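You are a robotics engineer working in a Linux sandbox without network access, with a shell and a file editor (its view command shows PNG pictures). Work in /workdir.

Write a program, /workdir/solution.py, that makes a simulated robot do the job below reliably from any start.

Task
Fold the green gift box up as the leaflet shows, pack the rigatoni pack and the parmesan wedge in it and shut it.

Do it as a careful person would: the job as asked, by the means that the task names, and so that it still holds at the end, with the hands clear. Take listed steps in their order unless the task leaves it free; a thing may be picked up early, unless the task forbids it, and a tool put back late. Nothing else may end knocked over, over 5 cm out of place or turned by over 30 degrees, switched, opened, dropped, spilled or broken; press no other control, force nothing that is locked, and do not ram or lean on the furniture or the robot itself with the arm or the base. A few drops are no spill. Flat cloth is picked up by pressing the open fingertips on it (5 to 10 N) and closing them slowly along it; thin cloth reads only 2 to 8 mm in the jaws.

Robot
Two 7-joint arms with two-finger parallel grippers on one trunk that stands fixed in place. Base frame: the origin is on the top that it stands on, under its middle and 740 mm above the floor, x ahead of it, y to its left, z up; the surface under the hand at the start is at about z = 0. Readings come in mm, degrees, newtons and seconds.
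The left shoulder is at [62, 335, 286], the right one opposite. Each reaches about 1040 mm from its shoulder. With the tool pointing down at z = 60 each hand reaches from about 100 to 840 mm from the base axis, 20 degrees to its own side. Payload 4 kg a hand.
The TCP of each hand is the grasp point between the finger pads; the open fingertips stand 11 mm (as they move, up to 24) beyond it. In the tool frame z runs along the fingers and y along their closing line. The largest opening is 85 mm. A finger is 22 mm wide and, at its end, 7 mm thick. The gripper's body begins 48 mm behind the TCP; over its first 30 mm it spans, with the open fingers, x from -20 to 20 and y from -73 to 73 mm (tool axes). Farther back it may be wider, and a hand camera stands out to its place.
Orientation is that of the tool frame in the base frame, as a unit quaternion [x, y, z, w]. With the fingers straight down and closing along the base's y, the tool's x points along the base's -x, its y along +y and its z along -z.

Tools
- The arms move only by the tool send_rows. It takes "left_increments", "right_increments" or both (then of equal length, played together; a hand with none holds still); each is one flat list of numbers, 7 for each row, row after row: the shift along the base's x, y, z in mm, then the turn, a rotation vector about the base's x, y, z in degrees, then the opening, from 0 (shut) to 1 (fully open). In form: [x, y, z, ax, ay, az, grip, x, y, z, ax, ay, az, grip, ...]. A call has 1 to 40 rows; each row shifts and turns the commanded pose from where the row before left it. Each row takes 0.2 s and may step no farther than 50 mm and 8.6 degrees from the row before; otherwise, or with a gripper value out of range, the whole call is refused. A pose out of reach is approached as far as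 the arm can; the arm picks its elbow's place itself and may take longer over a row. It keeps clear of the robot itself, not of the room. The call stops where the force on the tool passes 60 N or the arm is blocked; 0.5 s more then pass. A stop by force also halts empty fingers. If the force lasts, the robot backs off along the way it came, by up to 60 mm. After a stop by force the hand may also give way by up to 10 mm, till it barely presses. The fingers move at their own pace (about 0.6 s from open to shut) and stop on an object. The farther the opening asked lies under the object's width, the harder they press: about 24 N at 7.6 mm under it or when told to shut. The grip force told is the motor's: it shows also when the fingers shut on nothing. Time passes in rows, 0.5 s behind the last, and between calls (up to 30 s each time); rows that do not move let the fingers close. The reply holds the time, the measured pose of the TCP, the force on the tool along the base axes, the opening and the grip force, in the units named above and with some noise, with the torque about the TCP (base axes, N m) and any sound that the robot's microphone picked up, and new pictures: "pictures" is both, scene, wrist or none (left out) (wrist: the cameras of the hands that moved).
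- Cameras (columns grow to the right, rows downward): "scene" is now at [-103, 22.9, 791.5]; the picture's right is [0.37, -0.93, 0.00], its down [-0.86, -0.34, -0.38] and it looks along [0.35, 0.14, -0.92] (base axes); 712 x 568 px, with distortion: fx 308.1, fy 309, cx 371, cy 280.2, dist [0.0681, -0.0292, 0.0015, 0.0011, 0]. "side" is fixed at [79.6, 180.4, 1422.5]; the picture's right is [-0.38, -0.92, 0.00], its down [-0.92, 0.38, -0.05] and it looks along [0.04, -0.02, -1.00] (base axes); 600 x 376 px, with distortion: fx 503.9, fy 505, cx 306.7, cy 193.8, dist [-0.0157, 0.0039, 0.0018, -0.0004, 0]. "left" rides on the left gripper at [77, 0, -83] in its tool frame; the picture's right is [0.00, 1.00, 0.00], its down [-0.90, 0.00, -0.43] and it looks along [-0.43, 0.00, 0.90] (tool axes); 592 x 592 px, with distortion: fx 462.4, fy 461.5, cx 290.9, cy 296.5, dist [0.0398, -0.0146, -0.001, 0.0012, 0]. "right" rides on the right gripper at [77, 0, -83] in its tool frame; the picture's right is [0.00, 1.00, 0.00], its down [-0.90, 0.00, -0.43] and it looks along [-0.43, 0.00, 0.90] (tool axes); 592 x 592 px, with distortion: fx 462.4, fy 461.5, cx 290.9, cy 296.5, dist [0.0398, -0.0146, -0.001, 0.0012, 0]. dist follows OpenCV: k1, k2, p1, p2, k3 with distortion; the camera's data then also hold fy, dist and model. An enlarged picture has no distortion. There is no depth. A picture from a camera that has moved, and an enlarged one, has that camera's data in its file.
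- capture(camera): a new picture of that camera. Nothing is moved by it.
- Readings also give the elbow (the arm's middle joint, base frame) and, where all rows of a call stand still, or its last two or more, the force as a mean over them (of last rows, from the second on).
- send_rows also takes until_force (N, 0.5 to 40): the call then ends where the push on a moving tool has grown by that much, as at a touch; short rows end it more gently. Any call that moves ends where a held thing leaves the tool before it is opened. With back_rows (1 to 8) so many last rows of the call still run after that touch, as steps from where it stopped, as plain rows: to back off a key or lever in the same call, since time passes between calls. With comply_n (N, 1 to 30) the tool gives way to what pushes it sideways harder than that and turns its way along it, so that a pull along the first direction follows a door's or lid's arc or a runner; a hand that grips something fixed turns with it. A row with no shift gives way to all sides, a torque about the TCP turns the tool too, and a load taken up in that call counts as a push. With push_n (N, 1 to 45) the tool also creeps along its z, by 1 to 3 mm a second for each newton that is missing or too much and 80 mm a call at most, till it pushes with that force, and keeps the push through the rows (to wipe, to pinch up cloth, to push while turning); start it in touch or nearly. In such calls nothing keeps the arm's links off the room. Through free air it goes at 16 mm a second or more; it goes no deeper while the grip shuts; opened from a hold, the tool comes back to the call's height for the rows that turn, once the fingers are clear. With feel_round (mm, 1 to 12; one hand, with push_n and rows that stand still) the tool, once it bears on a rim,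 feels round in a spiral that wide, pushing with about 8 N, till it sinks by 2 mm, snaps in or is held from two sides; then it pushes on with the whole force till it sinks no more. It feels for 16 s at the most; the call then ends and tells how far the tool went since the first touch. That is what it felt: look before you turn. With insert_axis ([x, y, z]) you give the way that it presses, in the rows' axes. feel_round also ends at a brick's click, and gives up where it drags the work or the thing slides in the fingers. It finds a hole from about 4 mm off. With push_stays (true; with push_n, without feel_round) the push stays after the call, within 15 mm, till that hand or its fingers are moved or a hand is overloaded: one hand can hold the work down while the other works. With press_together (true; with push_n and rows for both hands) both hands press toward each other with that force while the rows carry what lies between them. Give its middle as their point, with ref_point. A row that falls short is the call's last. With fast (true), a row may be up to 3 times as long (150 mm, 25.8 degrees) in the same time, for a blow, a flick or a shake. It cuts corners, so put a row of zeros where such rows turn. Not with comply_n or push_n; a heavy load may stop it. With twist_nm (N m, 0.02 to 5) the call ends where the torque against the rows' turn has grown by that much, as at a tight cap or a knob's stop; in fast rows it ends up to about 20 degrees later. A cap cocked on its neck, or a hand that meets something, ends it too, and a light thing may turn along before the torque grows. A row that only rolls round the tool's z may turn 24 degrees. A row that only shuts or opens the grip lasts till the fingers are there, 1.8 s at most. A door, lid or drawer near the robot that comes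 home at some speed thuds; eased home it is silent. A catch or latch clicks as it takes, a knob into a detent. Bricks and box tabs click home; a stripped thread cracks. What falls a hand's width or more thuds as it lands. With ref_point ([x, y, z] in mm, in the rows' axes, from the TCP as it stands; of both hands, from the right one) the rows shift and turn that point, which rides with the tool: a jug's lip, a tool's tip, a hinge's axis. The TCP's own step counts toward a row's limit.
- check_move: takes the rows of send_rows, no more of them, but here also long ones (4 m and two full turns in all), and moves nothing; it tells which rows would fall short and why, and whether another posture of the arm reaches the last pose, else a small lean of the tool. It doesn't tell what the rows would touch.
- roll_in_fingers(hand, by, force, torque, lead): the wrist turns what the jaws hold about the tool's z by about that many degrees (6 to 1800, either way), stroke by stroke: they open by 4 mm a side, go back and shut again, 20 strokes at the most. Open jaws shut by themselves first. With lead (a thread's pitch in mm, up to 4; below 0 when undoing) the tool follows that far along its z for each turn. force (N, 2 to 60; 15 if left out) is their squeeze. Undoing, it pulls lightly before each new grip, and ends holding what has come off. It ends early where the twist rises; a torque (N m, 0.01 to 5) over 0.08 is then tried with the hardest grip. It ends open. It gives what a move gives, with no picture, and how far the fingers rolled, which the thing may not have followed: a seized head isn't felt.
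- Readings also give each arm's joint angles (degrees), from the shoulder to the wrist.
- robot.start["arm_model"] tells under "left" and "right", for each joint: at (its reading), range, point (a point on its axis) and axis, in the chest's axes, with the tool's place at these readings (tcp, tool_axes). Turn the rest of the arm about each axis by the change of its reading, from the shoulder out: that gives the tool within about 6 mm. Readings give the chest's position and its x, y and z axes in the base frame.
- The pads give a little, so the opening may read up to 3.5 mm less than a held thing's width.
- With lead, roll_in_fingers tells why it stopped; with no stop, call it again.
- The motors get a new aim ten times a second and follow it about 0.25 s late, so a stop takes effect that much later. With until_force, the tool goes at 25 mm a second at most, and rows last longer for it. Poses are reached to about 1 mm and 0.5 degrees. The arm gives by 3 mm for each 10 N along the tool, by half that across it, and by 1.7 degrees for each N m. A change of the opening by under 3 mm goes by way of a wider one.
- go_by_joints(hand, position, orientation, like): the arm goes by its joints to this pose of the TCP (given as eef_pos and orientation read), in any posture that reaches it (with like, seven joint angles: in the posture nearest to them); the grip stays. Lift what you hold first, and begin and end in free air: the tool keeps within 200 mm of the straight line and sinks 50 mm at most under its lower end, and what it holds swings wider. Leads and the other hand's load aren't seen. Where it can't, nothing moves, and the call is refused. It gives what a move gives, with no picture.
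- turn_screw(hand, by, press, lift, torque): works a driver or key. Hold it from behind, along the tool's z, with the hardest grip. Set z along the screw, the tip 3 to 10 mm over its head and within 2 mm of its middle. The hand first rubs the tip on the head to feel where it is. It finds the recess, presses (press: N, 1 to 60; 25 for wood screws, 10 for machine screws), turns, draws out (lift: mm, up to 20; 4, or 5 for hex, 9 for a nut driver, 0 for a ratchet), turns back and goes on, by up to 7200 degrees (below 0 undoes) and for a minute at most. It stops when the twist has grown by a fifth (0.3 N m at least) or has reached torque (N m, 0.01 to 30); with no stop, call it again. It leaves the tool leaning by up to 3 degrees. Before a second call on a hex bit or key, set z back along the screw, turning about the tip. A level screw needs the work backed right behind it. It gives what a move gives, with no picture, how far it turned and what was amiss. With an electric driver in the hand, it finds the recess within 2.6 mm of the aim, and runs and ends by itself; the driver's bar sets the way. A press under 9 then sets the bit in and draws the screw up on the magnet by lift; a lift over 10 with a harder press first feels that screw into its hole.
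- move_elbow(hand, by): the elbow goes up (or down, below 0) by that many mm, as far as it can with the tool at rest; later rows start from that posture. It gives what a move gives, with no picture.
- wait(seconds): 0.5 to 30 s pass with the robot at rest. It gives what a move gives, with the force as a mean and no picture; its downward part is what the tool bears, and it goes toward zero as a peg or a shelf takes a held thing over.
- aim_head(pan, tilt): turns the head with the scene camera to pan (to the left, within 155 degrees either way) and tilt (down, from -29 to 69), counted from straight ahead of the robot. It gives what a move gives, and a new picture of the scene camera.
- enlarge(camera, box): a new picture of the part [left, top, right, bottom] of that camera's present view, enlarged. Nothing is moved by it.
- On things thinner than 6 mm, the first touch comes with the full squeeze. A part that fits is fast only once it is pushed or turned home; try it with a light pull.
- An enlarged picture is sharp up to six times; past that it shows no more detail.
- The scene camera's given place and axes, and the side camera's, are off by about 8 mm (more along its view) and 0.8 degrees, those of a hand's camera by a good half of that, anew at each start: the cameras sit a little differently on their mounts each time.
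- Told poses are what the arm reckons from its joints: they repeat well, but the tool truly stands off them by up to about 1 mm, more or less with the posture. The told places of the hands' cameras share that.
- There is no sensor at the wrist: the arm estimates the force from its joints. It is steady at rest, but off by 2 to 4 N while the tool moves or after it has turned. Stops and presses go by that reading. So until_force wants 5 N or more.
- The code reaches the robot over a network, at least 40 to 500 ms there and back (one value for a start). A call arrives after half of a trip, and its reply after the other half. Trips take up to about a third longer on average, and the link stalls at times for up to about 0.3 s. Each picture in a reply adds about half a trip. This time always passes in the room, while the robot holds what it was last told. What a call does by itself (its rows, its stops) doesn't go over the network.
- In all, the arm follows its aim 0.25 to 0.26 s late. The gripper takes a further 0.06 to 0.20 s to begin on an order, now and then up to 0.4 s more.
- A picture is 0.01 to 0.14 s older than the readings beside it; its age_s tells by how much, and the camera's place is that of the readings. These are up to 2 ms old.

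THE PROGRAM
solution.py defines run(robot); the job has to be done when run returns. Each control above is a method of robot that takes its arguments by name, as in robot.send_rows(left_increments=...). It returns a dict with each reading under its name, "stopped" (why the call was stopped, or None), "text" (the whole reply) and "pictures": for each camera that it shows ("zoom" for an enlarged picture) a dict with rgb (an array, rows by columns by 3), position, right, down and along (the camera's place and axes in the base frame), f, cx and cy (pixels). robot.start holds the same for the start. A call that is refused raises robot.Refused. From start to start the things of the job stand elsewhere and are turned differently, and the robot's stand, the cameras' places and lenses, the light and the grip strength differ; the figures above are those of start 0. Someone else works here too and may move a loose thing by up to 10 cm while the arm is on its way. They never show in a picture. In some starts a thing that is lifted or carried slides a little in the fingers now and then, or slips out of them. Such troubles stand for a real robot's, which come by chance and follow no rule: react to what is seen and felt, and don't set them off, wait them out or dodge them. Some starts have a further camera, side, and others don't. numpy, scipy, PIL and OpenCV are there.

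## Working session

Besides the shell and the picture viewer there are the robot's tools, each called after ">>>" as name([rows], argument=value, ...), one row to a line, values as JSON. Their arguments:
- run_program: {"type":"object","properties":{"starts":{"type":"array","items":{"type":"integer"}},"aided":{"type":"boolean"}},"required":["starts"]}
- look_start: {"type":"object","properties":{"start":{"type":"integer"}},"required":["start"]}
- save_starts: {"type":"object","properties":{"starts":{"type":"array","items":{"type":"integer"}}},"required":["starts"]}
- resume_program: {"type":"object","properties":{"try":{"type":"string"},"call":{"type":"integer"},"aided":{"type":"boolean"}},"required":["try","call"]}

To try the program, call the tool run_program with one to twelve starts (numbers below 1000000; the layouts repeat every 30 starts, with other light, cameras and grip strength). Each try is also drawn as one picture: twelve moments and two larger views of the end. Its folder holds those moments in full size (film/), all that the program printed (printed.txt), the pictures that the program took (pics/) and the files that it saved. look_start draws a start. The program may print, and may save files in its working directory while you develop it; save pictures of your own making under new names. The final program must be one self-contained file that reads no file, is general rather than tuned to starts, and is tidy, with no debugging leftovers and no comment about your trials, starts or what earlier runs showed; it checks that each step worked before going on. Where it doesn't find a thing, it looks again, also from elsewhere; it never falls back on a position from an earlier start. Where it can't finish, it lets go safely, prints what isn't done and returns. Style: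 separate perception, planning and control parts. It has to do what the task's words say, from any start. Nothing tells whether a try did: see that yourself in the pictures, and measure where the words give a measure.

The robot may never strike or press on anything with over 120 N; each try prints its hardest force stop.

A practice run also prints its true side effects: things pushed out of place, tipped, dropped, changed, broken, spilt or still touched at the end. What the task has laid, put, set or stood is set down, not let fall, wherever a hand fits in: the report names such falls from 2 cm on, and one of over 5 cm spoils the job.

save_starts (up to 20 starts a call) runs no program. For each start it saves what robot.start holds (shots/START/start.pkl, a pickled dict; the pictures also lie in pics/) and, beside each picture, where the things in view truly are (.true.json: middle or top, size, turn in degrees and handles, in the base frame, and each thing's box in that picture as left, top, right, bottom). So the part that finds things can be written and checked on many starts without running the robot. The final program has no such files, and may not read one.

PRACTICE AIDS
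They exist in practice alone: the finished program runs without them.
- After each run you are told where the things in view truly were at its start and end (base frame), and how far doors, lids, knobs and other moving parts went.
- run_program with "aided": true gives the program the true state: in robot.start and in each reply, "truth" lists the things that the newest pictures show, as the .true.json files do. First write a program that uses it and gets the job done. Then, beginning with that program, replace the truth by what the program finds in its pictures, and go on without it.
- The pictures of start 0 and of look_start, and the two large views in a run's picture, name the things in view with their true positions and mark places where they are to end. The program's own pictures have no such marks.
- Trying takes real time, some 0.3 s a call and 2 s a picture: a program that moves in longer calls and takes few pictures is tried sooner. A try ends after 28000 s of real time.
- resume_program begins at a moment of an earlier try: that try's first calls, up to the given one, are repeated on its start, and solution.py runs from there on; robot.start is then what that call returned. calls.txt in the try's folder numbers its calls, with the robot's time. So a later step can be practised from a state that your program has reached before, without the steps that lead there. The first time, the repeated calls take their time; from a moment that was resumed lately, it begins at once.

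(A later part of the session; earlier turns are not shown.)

```bash
cd /workdir; cat src/steps.py
```

```text
# ---------------------------------------------------------------------------------------------
# The steps of the job
# ---------------------------------------------------------------------------------------------
def to_station(hands, side, facing):
    """Goes by the joints to the station; where the arm finds no direct way to this facing, by way of another."""
    for way in ((facing,), (-60.0, facing), (0.0, facing), (60.0, facing)):
        with suppress(hands.robot.Refused):
            for turn in way:
                hands.go_by_joints(side, station(side, turn))
            return
    raise Trouble(f"the {HAND[side]} arm finds no way to turn")


def stand_by(hands, facings):
    """Brings the hands {side: facing as for the left hand, or None to keep it} to their stations."""
    hands.move({side: np.append(station(side, 0.0)[:5], hands.aim[side][5:]) for side in facings})
    for side, facing in facings.items():
        if facing is not None and (abs(hands.aim[side][5] - side * facing) > 1.0 or hands.astray(side)):
            to_station(hands, side, facing)


def stand_aside(hands, sides=(LEFT, RIGHT)):
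    """Takes the hands out of the middle, with their cameras on the sides of the table."""
    for side in sides:
        if abs(hands.aim[side][5]) > 45.0 or hands.astray(side):
            stand_by(hands, {side: 0.0})
    hands.move({side: station(side, 0.0, aside=True) for side in sides})


def let_go(hands):
    """Opens what the fingers pinch and draws both hands up out of the work."""
    for side in HAND:
        if side * hands.read(side, "elbow")[1] > WIDEST_ELBOW:
            hands.raise_elbow(side)
        pose = hands.measured(side)
        if pose[2] < 200.0:
            pose = opened(pose, min(FULL_GAP, pose[6] + 14.0))
            back = withdrawn(pose, 70.0)
            hands.move({side: [pose, pose, back, at_height(back, max(215.0, pose[2] + 70.0))]}, step=20)
    for side in HAND:
        if hands.astray(side):
            with suppress(Trouble):
                to_station(hands, side, -60.0)
    stand_by(hands, {LEFT: None, RIGHT: None})


def come_over(hands, side, pose):
    """Brings a hand to a pose above the table; for a large turn it goes by its station."""
    if abs(pose[5] - hands.aim[side][5]) > 50.0:
        stand_by(hands, {side: side * (pose[5] - azimuth(side, pose) + azimuth(side, station(side, 0.0)))})
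    hands.move({side: [at_height(pose, max(pose[2], min(hands.aim[side][2], 170.0))), pose]})


def grip_food(hands, side, food, pose):
    hands.move({side: with_gap(pose, FULL_GAP)}, until_force=12.0)
    hands.move({side: [with_gap(pose, 0.0)] * 4})
    show(hands, f'grip {food.name}', [side], q=True)  # dev
    if not food.widths[0] < hands.width(side) < food.widths[1]:
        raise Trouble(f"the {food.name} is not between the fingers")


def set_down(hands, side, pose, gap):
    hands.move({side: [shifted(pose, z=12.0), pose]}, step=8, carrying=True)
    hands.move({side: [opened(pose, gap)] * 3})
    hands.move({side: withdrawn(opened(pose, gap), 110.0)}, step=25)


def carry_food(hands, side, food, path):
    """Grips the food at the first pose of the path and carries it close over the table to the last."""
    grip_food(hands, side, food, path[0])
    hands.move({side: shifted(path[0], z=16.0)}, step=8, carrying=True)
    for leg in (path[1:6], path[6:]):
        hands.raise_elbow(side)
        hands.move({side: [shifted(pose, z=16.0) for pose in leg]}, step=25, turn=6, carrying=True)
    show(hands, 'carried', [side], q=True)  # dev


def lower_into_box(hands, side, food, box):
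    """Lifts the food that is held beside the box over its wall and sets it down inside."""
    beside = shifted(hands.aim[side], z=-16.0)
    inside = np.concatenate([box.placed([1.0, 0.0]), [beside[2] + food.packed_height - food.grip_height], beside[3:]])
    over_wall = shifted(beside, z=78.0)
    try:
        above = at_height(inside, over_wall[2])
        hands.move({side: [over_wall, above, shifted(above, z=-16.0)]}, step=25, carrying=True)
        hands.move({side: shifted(inside, z=12.0)}, until_force=8.0, carrying=True)
    except Trouble:
        if hands.width(side) > food.widths[0]:
            hands.move({side: [at_height(hands.aim[side], over_wall[2]), over_wall]}, step=25)
            set_down(hands, side, beside, FULL_GAP)
        raise
    show(hands, 'in', [side], q=True)  # dev
    set_down(hands, side, inside, food.packed_gap)
    hands.move({side: at_height(hands.aim[side], 200.0)})
    to_station(hands, side, 0.0)


def drag_blank(hands, box, shift, u):
    """Slides the blank under the shut fingers."""
    side, start, end = drag_poses(box, shift, u)
    hands.move({side: [withdrawn(start, 120.0), withdrawn(start, 14.0)]})
    hands.move({side: start}, step=5)
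    hands.move({side: end}, step=3)
    show(hands, f'dragged {shift}', [side], q=True)  # dev
    hands.move({side: withdrawn(end, 120.0)})


def press_down(hands, side, pose, via, depth):
    """Sets shut fingers on the card at `pose` and leaves them pressing."""
    hands.move({side: [*via, at_height(pose, 16.0)]})
    hands.move({side: at_height(pose, -depth)}, step=4)


def hold_down(hands, side, pose, depth):
    press_down(hands, side, pose, via=[at_height(pose, 100.0)], depth=depth)
    show(hands, 'hold', [side], q=True)  # dev


def pushed_out(hands, side, box, flap):
    """How far the edge of a flap holds the fingers off their aim."""
    outward = flap_pose(box, flap, side, 1.0, 0.0) - flap_pose(box, flap, side, 0.0, 0.0)
    return float(hands.give(side) @ outward[:3])


def feel_edge(hands, side, box, flap, length):
    """Finds the table and the edge of a flat flap by touch: (height of the table, length of the flap)."""
    hands.move({side: [flap_pose(box, flap, side, length + 8, up) for up in (5.0, -1.5)]}, step=7)
    table = hands.measured(side)[2] - 0.2
    for out in length - np.array([4.0, 7.0, 10.0]):
        hands.move({side: [at_height(hands.aim[side], table), flap_pose(box, flap, side, out, table)]}, step=4)
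        if pushed_out(hands, side, box, flap) > 2.2:  # dry
            return table, out + pushed_out(hands, side, box, flap)
    raise Trouble(f"the edge of the {flap} was not felt")


def lift_edge(hands, side, box, flap, length, angle, squeezes):
    """Lifts a flat flap by friction on its edge, so far that it stays off the table when let go."""
    for squeeze in squeezes:
        table, felt = feel_edge(hands, side, box, flap, length)
        arc = [flap_pose(box, flap, side, out, up + table)
               for out, up in lifting_arc(felt, np.arange(0.0, angle + 1, 4.0), squeeze)]
        hands.move({side: arc[:9]}, step=8)
        held = pushed_out(hands, side, box, flap) > 1.3
        show(hands, f'{flap} table {table:.1f} felt {felt:.1f} held {held}', [side])  # dev
        if held:
            hands.move({side: arc[9:]}, step=8)
        hands.move({side: flap_pose(box, flap, side, felt + 6, hands.aim[side][2])}, step=12)
        if held:  # dry
            return felt
    raise Trouble(f"the {flap} slipped off the fingers")


def raise_flap(hands, side, box, flap, length):
    """Lifts the front wall or the tuck flap off the table, then gets behind it and stands it up."""
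    felt = length - 1.0
    if box.folds[flap] < 9.0:
        felt = lift_edge(hands, side, box, flap, length, 40.0, (6.5, 8.0, 5.5, 9.0, 7.0))
    hands.move({side: flap_pose(box, flap, side, felt + 6, 2.0)}, step=12)
    show(hands, 'let go', [side])  # dev
    angles = range(12, 93, 8)
    arc = [flap_pose(box, flap, side, out, up - np.interp(a, [50, 90], [9, 16]), np.interp(a, [55, 90], [0, 1]))
           for a, (out, up) in zip(angles, lifting_arc(felt, angles, 2.5))]
    hands.move({side: arc}, step=9)
    show(hands, 'again', [side])  # dev


def hold_lid_down(hands, box, side):
    stand_by(hands, {-side: -150.0, side: 90.0})
    hold_down(hands, side, lid_hold_pose(box, side), 8.0)


def stand_up_tuck(hands, box, side):
    """While the other hand holds the lid down: raises the tuck flap so far that it stays up."""
    above = flap_pose(box, "tuck", side, TUCK + 8, 120.0)
    hands.move({side: [box.pose(TUCK_HINGE + 40, side * 130.0, 200.0, facing=side * -150.0, gap=FULL_GAP), above,
                       at_height(above, 10.0)]})
    raise_flap(hands, side, box, "tuck", TUCK)
    hands.move({side: [flap_pose(box, "tuck", side, *on_flap(40.0, a), aside=1.0) for a in (100, 112)]}, step=8)
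    hands.move({side: [flap_pose(box, "tuck", side, *point, aside=1.0) for point in ((10, 45), (25, 75))]}, step=15)
    show(hands, 'tuck up', [side])  # dev


def take_by_tuck(hands, box, side):
    """Pinches the raised tuck flap, as a handle for the whole blank, and takes the other hand off the lid."""
    def pinch(**details):
        return lid_pose(box, side, box.folds["back"], box.folds["lid"], **details)

    other = -side
    hands.move({side: [pinch(depth=-75.0, gap=70.0, du=20.0), pinch(depth=-28.0, gap=70.0, du=15.0)]})
    hands.move({side: [pinch(depth=-28.0, gap=20.0), pinch(gap=16.0), *[pinch()] * 3]}, step=8)
    show(hands, 'pinched')  # dev
    if not 1.0 < hands.width(side) < 7.0:
        raise Trouble("the tuck flap is not between the fingers")
    hands.move({other: [withdrawn(hands.aim[other], 30.0), hand_pose(215.0, other * 105.0, 50.0, facing=other * 60.0)]})


def guide_lid(hands, box, side, *points):
    """With the lid pinched: leads it through the points (fold of the back wall, fold of the lid, lean of the hand)."""
    hands.move({side: [lid_pose(box, side, *point, depth=11.0) for point in points]}, step=10)
    show(hands, str(points[-1]), [side])  # dev


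def bend_lid_back(hands, box, side):
    """With the lid pinched: tips it backward on its crease, so that it pushes the back wall past upright like a strut.
    If the lid buckles the other way instead, it prises the fingers open."""
    for crease in (100, 110, 118):
        guide_lid(hands, box, side, (80, 8, 4), (crease, 6, 90 - crease))
        hands.wait(3)
        guide_lid(hands, box, side, (80, 4, 10), (58, 0, 38))
        guide_lid(hands, box, side, (61, -12, 45), (72, -26, 46))
        guide_lid(hands, box, side, (86, -46, 46))
        guide_lid(hands, box, side, (104, -46, 28), (120, -44, 10), (136, -43, -4))
        if hands.width(side) < 6.5:
            return
        guide_lid(hands, box, side, (105, -20, 0))
    raise Trouble("the lid does not bend back")


def pinch_lid(hands, box, side):
    """With the tuck flap pinched: raises the lid, unless it stands by itself, and slides the fingers down onto it."""
    if box.folds["lid"] > 20.0:
        angles, depth, du = (box.folds["back"], box.folds["lid"], 90.0 - lid_angle(box)), 18.0, 0.0
    else:
        angles, depth, du = (72, 13), 14.0, -26.0
        rise = [point for point in ((5, 8), (20, 16), (45, 14)) if point[0] > box.folds["back"]]
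        hands.move({side: [lid_pose(box, side, *point) for point in (*rise, angles, (*angles, 28), angles)]}, step=20)
    show(hands, 'up', [side])  # dev
    hands.move({side: lid_pose(box, side, *angles, gap=56.0, du=du)}, step=6)
    show(hands, 'open', [side])  # dev
    hands.move({side: lid_pose(box, side, *angles, depth=depth, gap=56.0, du=du)}, step=6)
    show(hands, 'down', [side])  # dev
    hands.move({side: [lid_pose(box, side, *angles, depth=depth, gap=14.0, du=du / 5),
                       *[lid_pose(box, side, *angles, depth=depth)] * 3]}, step=6)
    show(hands, 'deep', [side])  # dev
    if not 1.0 < hands.width(side) < 8.0:
        raise Trouble("the lid is not between the fingers")


def fold_back(hands, box, side):
    """With the tuck flap pinched: creases the back wall well past upright and brings it back."""
    other = -side
    hold = box.pose(35.0, other * 185.0, 0.0, lean_u=6.0, facing=other * 60.0)
    press_down(hands, other, hold, via=[at_height(hold, 45.0)], depth=5.0)
    pinch_lid(hands, box, side)
    bend_lid_back(hands, box, side)
    guide_lid(hands, box, side, (150, -48, -10), (158, -52, -13))
    hands.wait(15)
    show(hands, 'held', [side])  # dev
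    guide_lid(hands, box, side, (140, -44, -6), (120, -32, 2), (104, -22, 8), (90, -12, 12))
    hands.move({other: [at_height(hands.aim[other], 40.0), station(other, 90.0)]})


def carry_by_lid(hands, goal, side):
    """With the lid pinched: slides the box to `goal` and lets go."""
    there = lid_pose(goal, side, 90, -12, 12, depth=11.0)
    hands.move({side: [shifted(hands.aim[side], z=4.0), shifted(there, z=4.0), there]}, step=12)
    show(hands, 'carried', [side])  # dev
    hands.move({side: [with_gap(there, 60.0)] * 2 + [withdrawn(with_gap(there, 60.0), 80.0)]})


def hold_floor_from_behind(hands, box, side):
    """The other hand goes ahead to the front wall's edge; this one then reaches past it and presses on the floor."""
    other = -side
    stand_by(hands, {other: -120.0, side: -150.0})
    above = flap_pose(box, "front", other, WALL + 8, 200.0)
    over_floor = box.pose(-40.0, other * 30.0, 265.0, facing=other * -120.0, gap=FULL_GAP)
    hands.move({other: [over_floor, above, at_height(above, 10.0)]})
    hold = box.pose(22.0, side * 30.0, 0.0, lean_u=-3.0, lean_v=side * 25.0, facing=other * 168.0)
    beside = box.pose(20.0, side * 200.0, 170.0, facing=other * 150.0)
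    press_down(hands, side, hold, via=[beside, withdrawn(hold, 110.0)], depth=11.0)
    show(hands, 'hold', [side], q=True)  # dev


def fold_front(hands, box, side):
    """While the other hand holds the floor down: raises the front wall and creases it well past upright.
    The last pushes are short, so that the crease has time to give."""
    raise_flap(hands, side, box, "front", WALL - 1)
    for leg in ((100, 115, 130), (140,), (148,), (156,)):
        hands.move({side: [flap_pose(box, "front", side, *on_flap(48.0, a), aside=1.0) for a in leg]}, step=7)
        show(hands, str(leg[-1]), [side])  # dev
    hands.wait(15)
    show(hands, 'held', [side])  # dev
    hands.move({side: [*(flap_pose(box, "front", side, *on_flap(48.0, a), aside=1.0) for a in (135, 115, 95, 75)),
                       flap_pose(box, "front", side, 16.0, 90.0, aside=1.0)]}, step=12)


def shift_by_front(hands, box, goal, side):
    """Pinches the front wall and slides the box to `goal`."""
    def pinch(at, z, gap):
        u = box.spot("front", -HALF_DEPTH - 52.0, 0.0)[0]
        return at.pose(u, side * 42.0, z, lean_v=side * 10.0, facing=side * -90.0, gap=gap)

    stand_by(hands, {side: -90.0, -side: None})
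    hands.move({side: [pinch(box, 110.0, 36.0), pinch(box, 46.0, 36.0)],
                -side: shifted(hands.aim[-side], y=-side * 50.0)})
    hands.move({side: [pinch(box, 46.0, 0.0)] * 3})
    if not 1.0 < hands.width(side) < 7.0:
        raise Trouble("the front wall is not between the fingers")
    hands.move({side: [pinch(box, 47.0, 0.0), pinch(goal, 47.0, 0.0), pinch(goal, 46.0, 0.0)]}, step=12)
    hands.move({side: [*[pinch(goal, 46.0, 26.0)] * 2, pinch(goal, 100.0, 26.0)]})


def bend_back_ear(hands, box, side):
    """Reaches under the lid's wing from the side and bends a back ear so far that it stays clear of the wing."""
    start = ear_pose(box, 1, side, FROM_THE_SIDE[0][0], FROM_THE_SIDE)
    entry = shifted(start, 5.0, side * 70.0, 60.0)
    hands.move({side: with_gap(hands.aim[side], 0.0)})
    hands.go_by_joints(side, entry, like=WRIST_TURNED)
    show(hands, 'entry', [side], q=True)  # dev
    hands.move({side: [shifted(start, y=side * 45.0), start]}, step=25)
    show(hands, 'start', [side], q=True)  # dev
    sweep = [ear_pose(box, 1, side, a, FROM_THE_SIDE) for a in range(-13, 116, 16)]
    hands.move({side: sweep}, step=12, until_force=20.0)
    show(hands, 'bent', [side], q=True)  # dev
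    hands.wait(4)
    hands.move({side: [*(ear_pose(box, 1, side, a, FROM_THE_SIDE) for a in (80, 45)), entry]}, step=20)
    show(hands, 'out', [side], q=True)  # dev
    to_station(hands, side, 90.0)


def fold_ear(hands, box, side, wall):
    """Creases an ear almost flat against its wall, so that it stays across the box."""
    first = EAR_POSTURES[wall][0][0]
    start = ear_pose(box, wall, side, first)
    hands.move({side: [withdrawn(start, 85.0), withdrawn(start, 45.0)]})
    sweep = [ear_pose(box, wall, side, a) for a in (*range(first, 140, 16), 152)]
    hands.move({side: sweep}, step=12, until_force=20.0)
    show(hands, 'ear 152', [side], q=wall > 0)  # dev
    hands.wait(8)
    hands.move({side: [ear_pose(box, wall, side, a) for a in (125, 100, 80, 62)]}, step=15)
    hands.move({side: withdrawn(hands.aim[side], 85.0)})
    show(hands, 'ear free', [side])  # dev


def stand_wall_upright(hands, box, side, wall):
    """Pinches a wall's folded ear and draws the wall a little past upright."""
    name = "back" if wall > 0 else "front"
    ear = f"{HAND[side]} {name} ear"

    def pinch(angle, gap):
        u, v, z = box.folded({name: angle, ear: 90.0}).spot(ear, wall * (HALF_DEPTH + 32.0), side * (EAR_HINGE + 34.0))
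        return box.pose(u, v, z, lean_u=wall * (82.0 - angle), facing=side * -180.0, gap=gap)

    start = pinch(79.0, 40.0)
    hands.move({side: [at_height(start, 100.0), start, *[with_gap(start, 0.0)] * 4]})
    hands.move({side: [pinch(a, 0.0) for a in np.linspace(79.0, 97.0, 5)]}, step=8)
    show(hands, 'pulled', [side])  # dev
    hands.move({side: [*[pinch(97.0, 40.0)] * 3, at_height(pinch(97.0, 40.0), 100.0)]})


def roll_side(hands, box, side):
    """Raises a side wall and rolls its inner wall over the ears. The fingers stay astride of the roll."""
    length = INNER + STRIP / 2
    if max(box.folds[f"{HAND[side]} {panel}"] for panel in ("outer", "inner")) < 12.0:
        above = flap_pose(box, "inner", side, length + 8, 90.0)
        hands.move({side: [above, at_height(above, 10.0)]})
        lift_edge(hands, side, box, "inner", length, 75.0, (5.5, 6.5, 4.5, 7.5, 5.0))
        show(hands, 'I free', [side], q=True)  # dev
    hands.move({side: [straddle_pose(box, side, 240.0, z, 0.0, 0.0, False) for z in (70.0, 12.0)]})
    sweep = (228, 12, 0, 0), (200, 34, 0, 0), (166, 65, 8, 20), (136, 82, 18, 40), (92, 87, 30, 50), (56, 77, 32, 46)
    hands.move({side: [straddle_pose(box, side, *point, False) for point in sweep]}, step=12)
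    show(hands, 'over', [side], q=True)  # dev
    hands.move({side: [straddle_pose(box, side, HALF_WIDTH + CARD / 2, *point, True)
                       for point in ((45, 25, 49), (35, 15, 43), (27, 6, 30))]}, step=6)
    hands.move({side: [roll_pose(box, side, 0.0, 24.0, 8.0, gap) for gap in (14.0, 10.0, 10.0)]}, step=10)
    for _ in range(3):
        show(hands, 'pinch', [side])  # dev
        if hands.width(side) < 14.5:
            break
        new_grip = (24, 27), (24, 27), (22, 27), (23, 18), (25, 14), (28, 10), (28, 10)
        hands.move({side: [roll_pose(box, side, 0.0, z, 8.0, gap) for z, gap in new_grip]}, step=4)
    hands.move({side: roll_pose(box, side, 20.0, 22.0, -35.0, 10.0)}, step=10)
    show(hands, 'astride', [side], q=True)  # dev


def draw_back_upright(hands, box, side):
    """Hooks a finger behind the tuck flap and draws it forward, as a leaning back wall holds its ears too high."""
    over = tuck_end_hook(box, side, 15.0, 35.0)
    hands.move({side: [at_height(hands.aim[side], over[2]), over, tuck_end_hook(box, side, 15.0, -14.0)]})
    hands.move({side: tuck_end_hook(box.folded({"back": 90.0}), side, -14.0, -20.0)}, step=10)
    show(hands, 'hooked', [side], q=True)  # dev


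def press_tabs(hands, box, side):
    """Presses the roll down with the palm till both tabs click home, and lets go of it."""
    presses = (7, 9), (3, 9), (-1, 9), (-1, 4), (-4, 4)
    presses_anew = (20, 9), (20, 3), (3, 9), (-4, 9), (-4, 3), (20, 13), (3, 10), (-6, 7)
    for z, gap in presses + presses_anew:
        hands.move({side: roll_pose(box, side, 20.0, z, -35.0, gap)}, step=4)
        show(hands, f'press {z} {gap}', [side])  # dev
        if hands.clicks >= 2 and z < 0:
            hands.wait(3)
            break
    leaving = (20, 24, -35, 9), (20, 26, -35, 30), (20, 26, -35, 30), (0, 130, -30, 30)
    hands.move({side: [roll_pose(box, side, *point) for point in leaving]}, step=15)
    show(hands, 'left roll', [side], q=True)  # dev


def pinch_tuck(hands, box, side, facing):
    """Takes the tuck flap of the standing box and holds the lid upright with it."""
    lid, upright = box.folds["lid"], 90.0 - box.folds["back"]
    lean = np.clip(102.0 - lid_angle(box) - box.folds["tuck"], -40.0, 12.0)
    start = shifted(tuck_pinch(box, side, facing, lid, lean - 6.0, gap=64.0), x=7.0)
    hands.move({side: [withdrawn(start, 70.0), start]})
    hands.move({side: [tuck_pinch(box, side, facing, lid + 4.0, lean, gap=gap) for gap in (20, 0, 0, 0)]}, step=10)
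    if not 1.0 < hands.width(side) < 7.0:
        raise Trouble("the tuck flap is not between the fingers")
    hands.move({side: [tuck_pinch(box, side, facing, *point, above=4.0)
                       for point in np.linspace((lid + 4.0, lean), (upright, min(lean, 0.0)), 4)]}, step=6)
    show(hands, 'upright', [side], q=True)  # dev


def fold_wing(hands, box, side):
    """While the other hand holds the lid upright: creases a wing almost flat against the lid."""
    start = wing_pose(box, side, -22.0)
    hands.move({side: [withdrawn(start, 70.0), start]})
    hands.move({side: [wing_pose(box, side, angle) for angle in (*range(0, 141, 20), 162)]}, step=12)
    show(hands, '162')  # dev
    hands.wait(10)
    release = [wing_pose(box, side, angle) for angle in (135, 110, 90, 70)]
    hands.move({side: [*release, withdrawn(release[-1], 70.0)]}, step=15)
    show(hands, 'wing free')  # dev


def let_go_of_tuck(hands, side):
    pose = with_gap(hands.aim[side], 64.0)
    hands.move({side: [pose, pose, withdrawn(pose, 75.0)]}, step=20)


def hold_wall_top(hands, box, side):
    top = wall_top_pose(box, side)
    hands.move({side: [withdrawn(top, 120.0), withdrawn(top, 10.0)]})
    hands.move({side: shifted(top, z=-16.0)}, step=6)
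    show(hands, 'wall top', [side], q=True)  # dev


def crease_tuck(hands, box, side):
    """With the tuck flap pinched: tips the lid back and the hand forward, which bends the flap."""
    def poses(*points):
        return [tuck_pinch(box, side, -90.0, 87.0 - box.folds["back"] + lid, lean) for lid, lean in points]

    hands.move({side: poses((-10, -12), (-22, -25), (-34, -40), (-46, -55))}, step=14)
    show(hands, 'crease')  # dev
    hands.wait(4)
    hands.move({side: poses((-34, -45), (-22, -38), (-10, -38))}, step=14)
    let_go_of_tuck(hands, side)
    show(hands, 'creased', [side], q=True)  # dev


def push_lid_back(hands, box, side):
    """Opens a lid that hangs forward, so far and so long that its crease pulls it back again."""
    start = tuck_end_push(box, side, box.folds["lid"], ahead=15.0)
    hands.move({side: [at_height(start, hands.aim[side][2]), start]})
    lids = np.linspace(box.folds["lid"], 36.0 - box.folds["back"], 12)
    hands.move({side: [tuck_end_push(box, side, lid) for lid in lids]}, step=12, until_force=20.0)
    show(hands, 'pushed back', [side], q=True)  # dev
    hands.wait(15)
    clear = tuck_end_push(box, side, lids[-1], ahead=60.0)
    hands.move({side: [clear, shifted(clear, z=60.0)]}, step=15)


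def steer_tuck_in(hands, box, side):
    """Draws the lid down with one finger while the other bends the tuck flap in behind the front wall."""
    start = hook_pose(box, side, box.folds["lid"] - 8.0, 26.0)
    hands.move({side: [withdrawn(start, 85.0), start]})
    show(hands, 'hook start')  # dev
    box = box.folded({"back": 90.0})
    hands.move({side: [hook_pose(box, side, *point) for point in ((-5, 26), (10, 26), (25, 28), (40, 36))]}, step=14)
    show(hands, 'hook', q=True)  # dev
    hands.move({side: hook_pose(box, side, 41, 40, gap=58.0)}, step=8)
    show(hands, 'narrow', [side])  # dev
    bending = (43, 52, 18, 42), (45, 72, 22, 40), (47, 92, 30, 38)
    hands.move({side: [corner_pose(box, side, *point) for point in bending]}, step=6)
    show(hands, 'corner 92', [side])  # dev
    for tuck in (120.0, 130.0):
        for point in ((49, tuck - 6, 38, 36), (52, tuck, 42, 35), (61, tuck, 42, 34), (69, tuck - 8, 44, 32)):
            hands.move({side: corner_pose(box, side, *point)}, step=6)
            show(hands, f'corner {point}', [side])  # dev
        if hands.give(side)[2] < 5.5:
            break
    else:
        raise Trouble("the tuck flap does not go in")
    for point in ((70, -8, 44, 54), (70, 12, 44, 58), (70, 32, 44, 56), (72, 30, 44, 30)):
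        hands.move({side: [hook_pose(box, side, *point)] * 2}, step=6)
        show(hands, f'over {point}', [side])  # dev


def press_lid(hands, box, side):
    """Presses the lid home and holds it there till its crease has eased."""
    box = box.folded({"back": 90.0})
    for lid, lean, gap, z in ((82, 14, 30, 0), (88, 0, 26, 0), (90, 0, 26, -3), (90, 0, 26, -6)):
        hands.move({side: shifted(hook_pose(box, side, lid, lean, on_lid=44.0, gap=gap), z=z)}, step=6)
        show(hands, f'press {lid:.0f}', [side])  # dev
    hands.wait(15)
    hands.move({side: shifted(hands.aim[side], z=20.0)}, step=5)
    show(hands, 'off', [side])  # dev
    hands.move({side: shifted(hands.aim[side], z=80.0)})
```

```bash
cd /workdir; cat src/sight.py src/model.py
```

```text
# ---------------------------------------------------------------------------------------------
# Perception: what the pictures show
# ---------------------------------------------------------------------------------------------
class View:
    """One picture. `errors` holds for each camera how it sits off its told pose: [turn (deg), shift (mm)]."""

    def __init__(self, camera, picture, errors):
        self.camera, self.errors = camera, errors
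        self.told_position = np.array(picture["position"], float)
        self.told_axes = np.array([picture["right"], picture["down"], picture["along"]], float)
        self.mount = np.eye(3) if camera == "scene" else self.told_axes
        self.focal = np.array([picture["f"], picture.get("fy", picture["f"])])
        self.centre = np.array([picture["cx"], picture["cy"]])
        self.distortion = picture.get("dist", np.zeros(5))
        rgb = cv2.GaussianBlur(picture["rgb"].astype(np.float32), (0, 0), 0.8)
        darkest = rgb.min(axis=2)
        white = np.median(rgb[darkest >= np.percentile(darkest, 80)], axis=0)
        red, green, blue = np.moveaxis(rgb / white, 2, 0)
        self.size = red.shape
        self.tint = green - red
        self.green = (np.minimum(green - red, green - 0.9 * blue) / (green + 0.02) > 0.17).astype(np.float32)
        warmth = red - blue
        self.yellow = np.float32((warmth > 0.16 * red + 0.015) & (red > green) & (red - green < 0.44 * warmth))
        self.pale = self.yellow * (warmth < 0.325 * red)
        self.brown = cv2.dilate(np.clip((red - green) / 0.06, 0.0, 1.0), np.ones((3, 3)))

    @property
    def position(self):
        return self.told_position + self.errors[self.camera][3:] @ self.mount

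    def project(self, points):
        """Pixels (column, row) of points of the base frame."""
        turn = cv2.Rodrigues(np.radians(self.errors[self.camera][:3] @ self.mount))[0]
        local = (points - self.position) @ turn @ self.told_axes.T
        x, y = np.moveaxis(np.clip(local[..., :2] / np.maximum(local[..., 2:], 1.0), -1.6, 1.6), -1, 0)
        k1, k2, p1, p2, k3 = self.distortion
        r2 = np.minimum(x * x + y * y, 2.6)
        radial = 1 + r2 * (k1 + r2 * (k2 + r2 * k3))
        bent = np.stack([x * radial + 2 * p1 * x * y + p2 * (r2 + 2 * x * x),
                         y * radial + p1 * (r2 + 2 * y * y) + 2 * p2 * x * y], axis=-1)
        return bent * self.focal + self.centre

    def pixels_per_mm(self, points):
        return self.focal[0] / np.maximum((points - self.position) @ self.told_axes[2], 1.0)

    def shows(self, pixels):
        return ((pixels > 2) & (pixels < np.array(self.size[::-1]) - 3)).all(axis=-1)

    @staticmethod
    def sample(image, pixels):
        return map_coordinates(image, [pixels[..., 1], pixels[..., 0]], order=1)

    def face_height(self, frame):
        """Which face of a panel is turned toward the camera."""
        return CARD if (self.position - frame[:3, 3]) @ frame[:3, 2] > CARD / 2 else 0.0

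    def faces(self, box):
        """{panel: corners of the face that is turned toward the camera}"""
        return {panel: placed(frame, OUTLINES[panel], self.face_height(frame)) for panel, frame in box.frames().items()}

    def silhouette(self, box):
        return filled(self.size, [self.project(face) for face in self.faces(box).values()])


class Plan:
    """A level grid of points round (x, y), for pictures as seen from straight above."""

    def __init__(self, x, y, half_x, half_y, step, z=0.0):
        self.corner, self.step = np.array([x - half_x, y - half_y]), step
        xs, ys = np.arange(0.0, 2 * half_x + 1e-6, step), np.arange(0.0, 2 * half_y + 1e-6, step)
        self.points = np.stack(np.broadcast_arrays(xs[None, :] + x - half_x, ys[:, None] + y - half_y, z), axis=-1)

    def of(self, view, image):
        return view.sample(image, view.project(self.points))

    def place(self, cells):
        return self.corner + self.step * np.asarray(cells, float)


def placed(frame, flat_points, z):
    return flat_points @ frame[:3, :2].T + frame[:3, 2] * z + frame[:3, 3]


def filled(size, polygons):
    mask = np.zeros(size, np.float32)
    for polygon in polygons:
        cv2.fillPoly(mask, [np.round(polygon * 8).astype(np.int32)], 1.0, shift=3)
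    return mask


def _edge_samples(spacing=5.0):
    """{panel: (points along its outline, their outward normals)}"""
    samples = {}
    for panel, corners in OUTLINES.items():
        sense = np.sign(cv2.contourArea(corners.astype(np.float32), oriented=True))
        points, normals = [], []
        for a, b in zip(corners, np.roll(corners, -1, axis=0)):
            length = np.linalg.norm(b - a)
            count = max(1, int((length - 4.0) / spacing))
            points += [a + (b - a) * (0.5 + (k - (count - 1) / 2) * spacing / length) for k in range(count)]
            normals += [sense * np.array([b[1] - a[1], a[0] - b[0]]) / length] * count
        samples[panel] = np.array(points), np.array(normals)
    return samples


def _cut_samples():
    """{panel: points along those of its edges that are cut, not creased}"""
    samples = {}
    for panel, (parent, _, _) in CREASES.items():
        points, normals = EDGE_SAMPLES[panel]
        neighbours = [OUTLINES[name].astype(np.float32) for name in (parent, *children(panel))]
        samples[panel] = points[[all(cv2.pointPolygonTest(outline, tuple(probe), False) < 0 for outline in neighbours)
                                 for probe in points + normals]]
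    return samples


EDGE_SAMPLES = _edge_samples()
CUT_SAMPLES = _cut_samples()


class Outline:
    """Where one view shows green end, looked for within `reach` mm of the outline that `box` would have."""

    def __init__(self, view, box, reach):
        self.view = view
        frames = box.frames()
        self.heights = {panel: view.face_height(frame) for panel, frame in frames.items()}
        points = self._points(frames, 0.0, 0.0)
        pixels, scale = view.project(points), view.pixels_per_mm(points)
        along = view.project(self._points(frames, 0.0, 1.0)) - pixels
        normals = along[:, ::-1] * [1, -1] / np.maximum(np.linalg.norm(along, axis=1, keepdims=True), 1e-6)
        width = ((view.project(self._points(frames, 1.0, 0.0)) - pixels) * normals).sum(axis=1) / scale
        normals *= (np.sign(width) * scale)[:, None]
        body = view.silhouette(box)
        bare = view.sample(body, pixels + 3.0 * normals) + view.sample(body, pixels + 7.0 * normals) == 0
        in_view = view.shows(pixels + 4.0 * normals) & view.shows(pixels - 4.0 * normals)
        expected = bare & in_view & (np.abs(width) > 0.2)

        offsets = np.arange(-reach - 3.0, reach + 3.01, 0.25)
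        lines = pixels[expected, None] + offsets[:, None] * normals[expected, None]
        tint, green = view.sample(view.tint, lines), view.sample(view.green, lines)
        green_ends = (green[:, :-24] > 0.5) & (green[:, 24:] < 0.5) & view.shows(lines[:, 24:])
        fall = np.maximum(tint[:, 8:-16] - tint[:, 16:-8], 0.0) * green_ends
        best = (fall * (1.0 - 0.5 * np.abs(offsets[12:-12]) / reach)).argmax(axis=1)
        weights = fall * (np.abs(np.arange(fall.shape[1]) - best[:, None]) <= 4)
        found = fall.max(axis=1) > 0.02
        offset = (weights @ offsets[12:-12])[found] / weights.sum(axis=1)[found]

        self.expected = int(expected.sum())
        self.chosen = np.flatnonzero(expected)[found]
        self.seen = pixels[self.chosen] + offset[:, None] * normals[self.chosen]
        self.normals = normals[self.chosen] / scale[self.chosen, None] ** 2

    def _points(self, frames, out, along):
        return np.vstack([placed(frames[panel], points + out * normals + along * normals[:, ::-1] * [1, -1],
                                 self.heights[panel])
                          for panel, (points, normals) in EDGE_SAMPLES.items()])

    def misses(self, frames):
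        """How many mm the outline of the panels in these frames lies outside of the one seen."""
        pixels = self.view.project(self._points(frames, 0.0, 0.0)[self.chosen])
        return ((pixels - self.seen) * self.normals).sum(axis=1)


def search_box(view, guess, yaws):
    """Where, turned by one of `yaws`, a box folded like `guess` covers most of the green."""
    step, half = 4.0, 300.0
    plan = Plan(250.0, 0.0, 350.0 + half, 420.0 + half, step)
    green = plan.of(view, view.green - 0.25).astype(np.float32)
    eye, cells = view.position, int(2 * half / step) + 1
    results = []
    for yaw in yaws:
        shadows = [eye[:2] + (face - eye)[:, :2] * eye[2] / (eye[2] - face[:, 2:])
                   for face in view.faces(guess.moved_to(guess.x, guess.y, yaw)).values()]
        shape = filled((cells, cells), [(shadow - [guess.x, guess.y] + half) / step for shadow in shadows])
        rim = cv2.dilate(shape, np.ones((9, 9))) - shape
        _, score, _, cell = cv2.minMaxLoc(cv2.matchTemplate(green, shape - rim, cv2.TM_CCORR))
        results.append((score, *(plan.place(cell) + half), yaw))
    return guess.moved_to(*max(results)[1:])


def fit_box(views, box, reaches, creases=(), cameras=()):
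    """Fits the box's place, the given creases and the given cameras' errors to the outlines seen.
    Returns the box and the share of its outline that was seen where it should be."""
    errors = views[0].errors
    start = np.hstack([box.x, box.y, box.yaw, *(box.folds[crease] for crease in creases),
                       *(errors[name] for name in cameras)])
    prior = np.hstack([start[:3 + len(creases)], np.zeros(6 * len(cameras))])
    spread = np.hstack([50.0, 50.0, 20.0, [10.0] * len(creases), [0.6, 0.6, 0.6, 6.0, 6.0, 6.0] * len(cameras)])

    def applied(values):
        errors.update(zip(cameras, values[3 + len(creases):].reshape(-1, 6).copy()))
        return box.moved_to(*values[:3]).folded(dict(zip(creases, values[3:])))

    def misses(values):
        frames = applied(values).frames()
        return np.hstack([outline.misses(frames) for outline in outlines])

    def residuals(values):
        miss = misses(values) / (reach / 4)
        return np.hstack([miss / (1 + miss ** 2) ** 0.25, (values - prior) / spread])

    values = start
    for reach in reaches:
        outlines = [Outline(view, applied(values), reach) for view in views]
        values = least_squares(residuals, values, x_scale=spread, xtol=1e-5, ftol=1e-4, max_nfev=15).x
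    hits = (np.abs(misses(values)) < 0.6 * reaches[-1]).sum()
    return applied(values), hits / max(100, sum(outline.expected for outline in outlines))


def scan_rims(view, box, ranges):
    """The card's cut edges are brown. Tries all folds in `ranges` {crease: angles} and returns the box whose
    edges lie best on brown, and the share of them that does."""
    panels = set(ranges).union(*(children(crease) for crease in ranges if crease == "lid"))

    def share(candidate):
        frames = candidate.frames()
        points = np.vstack([placed(frames[panel], CUT_SAMPLES[panel], CARD / 2) for panel in panels])
        return view.sample(view.brown, view.project(points)).mean()

    best = max((box.folded(dict(zip(ranges, angles))) for angles in product(*ranges.values())), key=share)
    return best, share(best)


def scan_folds(view, box, ranges):
    """Tries all folds in `ranges` {crease: angles} and returns the box that covers most green and least else."""
    green = view.green - 0.5
    return max((box.folded(dict(zip(ranges, angles))) for angles in product(*ranges.values())),
               key=lambda candidate: (view.silhouette(candidate) * green).sum())


def food_in_box(view, food, box):
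    """Whether a good patch of the food's colour shows between the walls."""
    u, v = np.meshgrid(np.arange(-40.0, 46.0), np.arange(-72.0, 73.0))
    points = np.dstack([box.placed(np.dstack([u, v])), np.full(u.shape, food.packed_height + FOOD_MIDDLE)])
    patch = (view.sample(view.pale if food.pale else view.yellow, view.project(points)) > 0.5).astype(np.uint8)
    return cv2.morphologyEx(patch, cv2.MORPH_OPEN, np.ones((7, 7))).sum() > 900


def find_food(view, food, plan):
    """The yellow patch that is most like the food: (how well the shapes agree, from 0 to 1, its frame)."""
    yellow = cv2.morphologyEx((plan.of(view, view.yellow) > 0.5).astype(np.uint8), cv2.MORPH_CLOSE, np.ones((3, 3)))
    pale = plan.of(view, view.pale)
    best = 0.0, None
    for contour in cv2.findContours(yellow, cv2.RETR_EXTERNAL, cv2.CHAIN_APPROX_SIMPLE)[0]:
        hull = plan.place(cv2.convexHull(contour)[:, 0]).astype(np.float32)
        moments = cv2.moments(hull)
        if not 1000.0 < moments["m00"] < 9000.0:
            continue
        patch = filled(yellow.shape, [contour[:, 0]]) * yellow > 0
        if (pale[patch].mean() > 0.5) != food.pale:
            continue
        axis = np.degrees(np.arctan2(2 * moments["mu11"], moments["mu20"] - moments["mu02"])) / 2
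        for yaw in (axis, axis + 180.0):
            frame = Frame(moments["m10"] / moments["m00"], moments["m01"] / moments["m00"], yaw)
            outline = frame.placed(food.outline).astype(np.float32)
            common = cv2.intersectConvexConvex(hull, outline)[0]
            match = common / (moments["m00"] + cv2.contourArea(outline) - common)
            if match > best[0]:
                best = match, frame
    return best


def leaflet_foot(view, box):
    """The least x of the leaflet's foot, told from the green of its lowest pictures."""
    plan = Plan(450.0, 0.0, 150.0, 450.0, 2.0)
    prints = view.green * (cv2.dilate(view.silhouette(box), np.ones((11, 11))) == 0)
    cells = cv2.morphologyEx((plan.of(view, prints) > 0.5).astype(np.uint8), cv2.MORPH_OPEN, np.ones((5, 5))) > 0
    return plan.points[cells][:, 0].min() - LEAFLET_MARGIN if cells.any() else None


class Eyes:
    """Takes pictures and tells from them where the things are."""

    def __init__(self, robot):
        self.robot = robot
        self.errors = {camera: np.zeros(6) for camera in ("scene", *HAND.values())}
        self.reaches, self.unsure = (20.0, 12.0, 8.0), ("scene",)
        self.head = View("scene", robot.aim_head(pan=0.0, tilt=66.0)["pictures"]["scene"], self.errors)

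    def view(self, camera):
        return View(camera, self.robot.capture(camera=camera)["pictures"][camera], self.errors)

    def close_up(self, *boxes):
        pixels = self.head.project(np.vstack([face for box in boxes for face in self.head.faces(box).values()]))
        corners = np.clip([pixels.min(axis=0) - 14.0, pixels.max(axis=0) + 14.0], 0.0, self.head.size[::-1])
        reply = self.robot.enlarge(camera="scene", box=corners.ravel().tolist())
        return View("scene", reply["pictures"]["zoom"], self.errors)

    def box(self, guesses, creases=()):
        """The box as it stands now and the view of it, or None. It is first looked for near the guesses."""
        return self._fitted(self.close_up(*guesses), guesses, creases) or self.box_anywhere(guesses, creases, 60.0)

    def box_anywhere(self, guesses, creases, turned):
        """The same for a box that is folded like one of the guesses, and turned from it by up to so many degrees."""
        for camera in self.errors:
            view = self.view(camera)
            starts = [search_box(view, guess, guess.yaw + np.arange(-turned, turned, 4.0)) for guess in guesses]
            seen = self._fitted(self.close_up(*starts) if camera == "scene" else view, starts, creases)
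            if seen:
                return seen
        return None

    def _fitted(self, view, guesses, creases):
        """Till the cameras are calibrated, the size of the box also tells roughly how the head's camera sits."""
        before = dict(self.errors)
        fits = [fit_box([view], guess, self.reaches, creases, self.unsure) for guess in guesses]
        box, share = max(fits, key=lambda fit: fit[1])
        if share > 0.45:
            return box, view
        self.errors.update(before)
        return None

    def lid(self, box, camera):
        """The box with its back wall, lid and tuck flap as a camera beside it shows them."""
        view = self.view(camera)
        ranges = {"lid": np.arange(-42.0, 97.0, 5.0), "tuck": np.arange(-90.0, 121.0, 15.0)}
        guess = scan_folds(view, box.folded({"back": 87.0}), ranges)
        seen, share = fit_box([view], guess, self.reaches, ("back", "lid", "tuck"))
        if share < 0.3:
            raise Trouble("the lid is not to be seen")
        return box.folded(seen.folds | {"lid": min(seen.folds["lid"], 180.0 - seen.folds["back"])})

    def calibrate(self, box, views):
        """Finds how the cameras sit on their mounts from their views of the flat blank."""
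        before = dict(self.errors)
        box, share = fit_box([self.close_up(box), *views], box, (20.0, 12.0, 6.0, 3.0, 2.0), cameras=list(self.errors))
        if share < 0.5:
            self.errors.update(before)
            raise Trouble("the cameras do not agree on the blank")
        self.reaches, self.unsure = (12.0, 6.0, 3.0, 2.5), ()
        return box

    def leaflet_foot(self, box):
        return leaflet_foot(self.view("scene"), box)

    def food(self, food, cameras, near=None):
        """Where the food lies on the table, by the first of the cameras that shows it well; None if none shows it."""
        area = (near.x, near.y, 200.0, 200.0, 1.0) if near else (280.0, 0.0, 350.0, 650.0, 2.0)
        plan = Plan(*area, FOOD_MIDDLE)
        best = 0.4, None
        for camera in cameras:
            best = max(best, find_food(self.view(camera), food, plan), key=lambda found: found[0])
            if best[0] > 0.72:
                break
        return best[1]


# ---------------------------------------------------------------------------------------------
# The box: panels, creases and where they stand
# ---------------------------------------------------------------------------------------------
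# Box frame: the origin lies under the middle of the floor, u points to the lid, v to the left.
CARD = 3.0
HALF_DEPTH, HALF_WIDTH = 54.2, 88.2
WALL, LID, TUCK = 63.0, 104.6, 57.5
LID_HINGE = HALF_DEPTH + WALL
TUCK_HINGE = LID_HINGE + LID
EAR_HINGE, WING_HINGE = 85.0, 77.0
STRIP = 6.8
INNER_HINGE = HALF_WIDTH + WALL + STRIP
STRIP_MIDDLE = INNER_HINGE - STRIP / 2
INNER = 63.0


def _creases():
    """{panel: (parent, a point on its crease, the way the flat panel points from there)}"""
    creases = {"front": ("floor", (-HALF_DEPTH, 0.0), (-1.0, 0.0)),
               "back": ("floor", (HALF_DEPTH, 0.0), (1.0, 0.0)),
               "lid": ("back", (LID_HINGE, 0.0), (1.0, 0.0)),
               "tuck": ("lid", (TUCK_HINGE, 0.0), (1.0, 0.0))}
    for side, name in HAND.items():
        for panel, parent, v in (("front ear", "front", EAR_HINGE), ("back ear", "back", EAR_HINGE),
                                 ("wing", "lid", WING_HINGE), ("outer", "floor", HALF_WIDTH),
                                 ("strip", f"{name} outer", HALF_WIDTH + WALL),
                                 ("inner", f"{name} strip", INNER_HINGE)):
            creases[f"{name} {panel}"] = (parent, (0.0, side * v), (0.0, float(side)))
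    return creases


def _outlines():
    """{panel: corners of the flat panel}"""
    def both_sides(half):
        return half + [(u, -v) for u, v in reversed(half)]

    end = TUCK_HINGE + TUCK
    outlines = {"floor": both_sides([(-HALF_DEPTH, HALF_WIDTH), (HALF_DEPTH, HALF_WIDTH)]),
                "front": both_sides([(-LID_HINGE, EAR_HINGE), (-HALF_DEPTH, EAR_HINGE)]),
                "back": both_sides([(HALF_DEPTH, EAR_HINGE), (LID_HINGE, EAR_HINGE)]),
                "lid": both_sides([(LID_HINGE, WING_HINGE), (TUCK_HINGE, WING_HINGE)]),
                "tuck": both_sides([(TUCK_HINGE, 73.0)] + [(end - 20 + 20 * sind(a), 53 + 20 * cosd(a))
                                                          for a in (0, 30, 60, 90)])}
    ear = [(58.8, EAR_HINGE), (62.2, 135.0), (100.8, 135.0), (115.0, 109.5), (116.3, EAR_HINGE)]
    halves = {"back ear": ear, "front ear": [(-u, v) for u, v in ear],
              "wing": [(120.5, WING_HINGE), (122.0, 85.0), (126.0, 95.0), (132.5, 104.0), (141.5, 114.0),
                       (152.5, 123.0), (166.5, 132.0), (197.8, 132.0), (217.2, WING_HINGE)],
              "outer": [(-56.5, HALF_WIDTH), (-56.5, HALF_WIDTH + WALL), (56.5, HALF_WIDTH + WALL), (56.5, HALF_WIDTH)],
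              "strip": [(-56.5, HALF_WIDTH + WALL), (-52.5, INNER_HINGE), (52.5, INNER_HINGE),
                        (56.5, HALF_WIDTH + WALL)],
              "inner": [(-52.3, INNER_HINGE), (-49.3, INNER_HINGE + INNER), (49.3, INNER_HINGE + INNER),
                        (52.3, INNER_HINGE)]}
    for side, name in HAND.items():
        outlines.update({f"{name} {panel}": [(u, side * v) for u, v in half] for panel, half in halves.items()})
    return {panel: np.array(corners) for panel, corners in outlines.items()}


CREASES = _creases()
OUTLINES = _outlines()


def children(panel):
    return [name for name, (parent, _, _) in CREASES.items() if parent == panel]


def both(panel, angle):
    return {f"{name} {panel}": angle for name in HAND.values()}


class Frame:
    """A place and a heading on the table."""

    def __init__(self, x, y, yaw):
        self.x, self.y, self.yaw = float(x), float(y), float(yaw)
        self.turn = np.array([[cosd(yaw), -sind(yaw)], [sind(yaw), cosd(yaw)]])

    def placed(self, points):
        return np.asarray(points) @ self.turn.T + [self.x, self.y]

    def local(self, points):
        return (np.asarray(points) - [self.x, self.y]) @ self.turn

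    def distance(self, other):
        return np.hypot(self.x - other.x, self.y - other.y)

    def pose(self, u, v, z, lean_u=0.0, lean_v=0.0, facing=0.0, gap=0.0):
        """A hand pose given in this frame."""
        return hand_pose(*self.placed([u, v]), z, *(self.turn @ [lean_u, lean_v]), facing + self.yaw, gap)


class Box(Frame):
    """Where the box stands and how far each crease is folded, in degrees."""

    def __init__(self, x, y, yaw, folds=None):
        super().__init__(x, y, yaw)
        self.folds = {panel: 0.0 for panel in CREASES} | (folds or {})

    def moved_to(self, x, y, yaw):
        return Box(x, y, yaw, self.folds)

    def folded(self, folds):
        return Box(self.x, self.y, self.yaw, self.folds | folds)

    def frames(self):
        """{panel: 4 x 4 matrix from the flat blank's coordinates to the base frame}"""
        floor = np.eye(4)
        floor[:2, :2], floor[:2, 3] = self.turn, (self.x, self.y)
        frames = {"floor": floor}
        for panel, (parent, point, way) in CREASES.items():
            turn = np.eye(4)
            turn[:3, :3] = cv2.Rodrigues(np.array([way[1], -way[0], 0.0]) * np.radians(self.folds[panel]))[0]
            pivot = np.array([*point, CARD / 2])
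            turn[:3, 3] = pivot - turn[:3, :3] @ pivot
            frames[panel] = frames[parent] @ turn
        return frames

    def spot(self, panel, u, v, z=CARD / 2):
        """Where a point of the flat blank is now, in the box frame."""
        return (self.moved_to(0.0, 0.0, 0.0).frames()[panel] @ [u, v, z, 1.0])[:3]


# What goes into the box, in the order of packing: its outline round its centre of area, whether it is
# pale, the height of the finger ends when they grip it, the least and the most that the grip then
# reads, and the height and opening at which the fingers let go of it between the walls.
Food = namedtuple("Food", "name outline pale grip_height widths packed_height packed_gap")
FOODS = (Food("rigatoni pack", ((-54, -26), (54, -26), (54, 26), (-54, 26)), False, 7.0, (44.0, 58.0), 23.0, 60.0),
         Food("parmesan wedge", ((-39, -24), (59, -5), (59, 5), (-39, 24)), True, 4.0, (22.0, 48.0), 27.0, 54.0))
FOOD_MIDDLE = 10.0

# The leaflet stands behind the work and leans back; its lowest pictures seem to lie so far behind its foot.
LEAFLET_LEAN, LEAFLET_MARGIN = 27.0, 22.0
# Food whose middle keeps so far before that foot clears the leaflet, also where that stands askew.
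FOOD_TO_LEAFLET = 92.0
```

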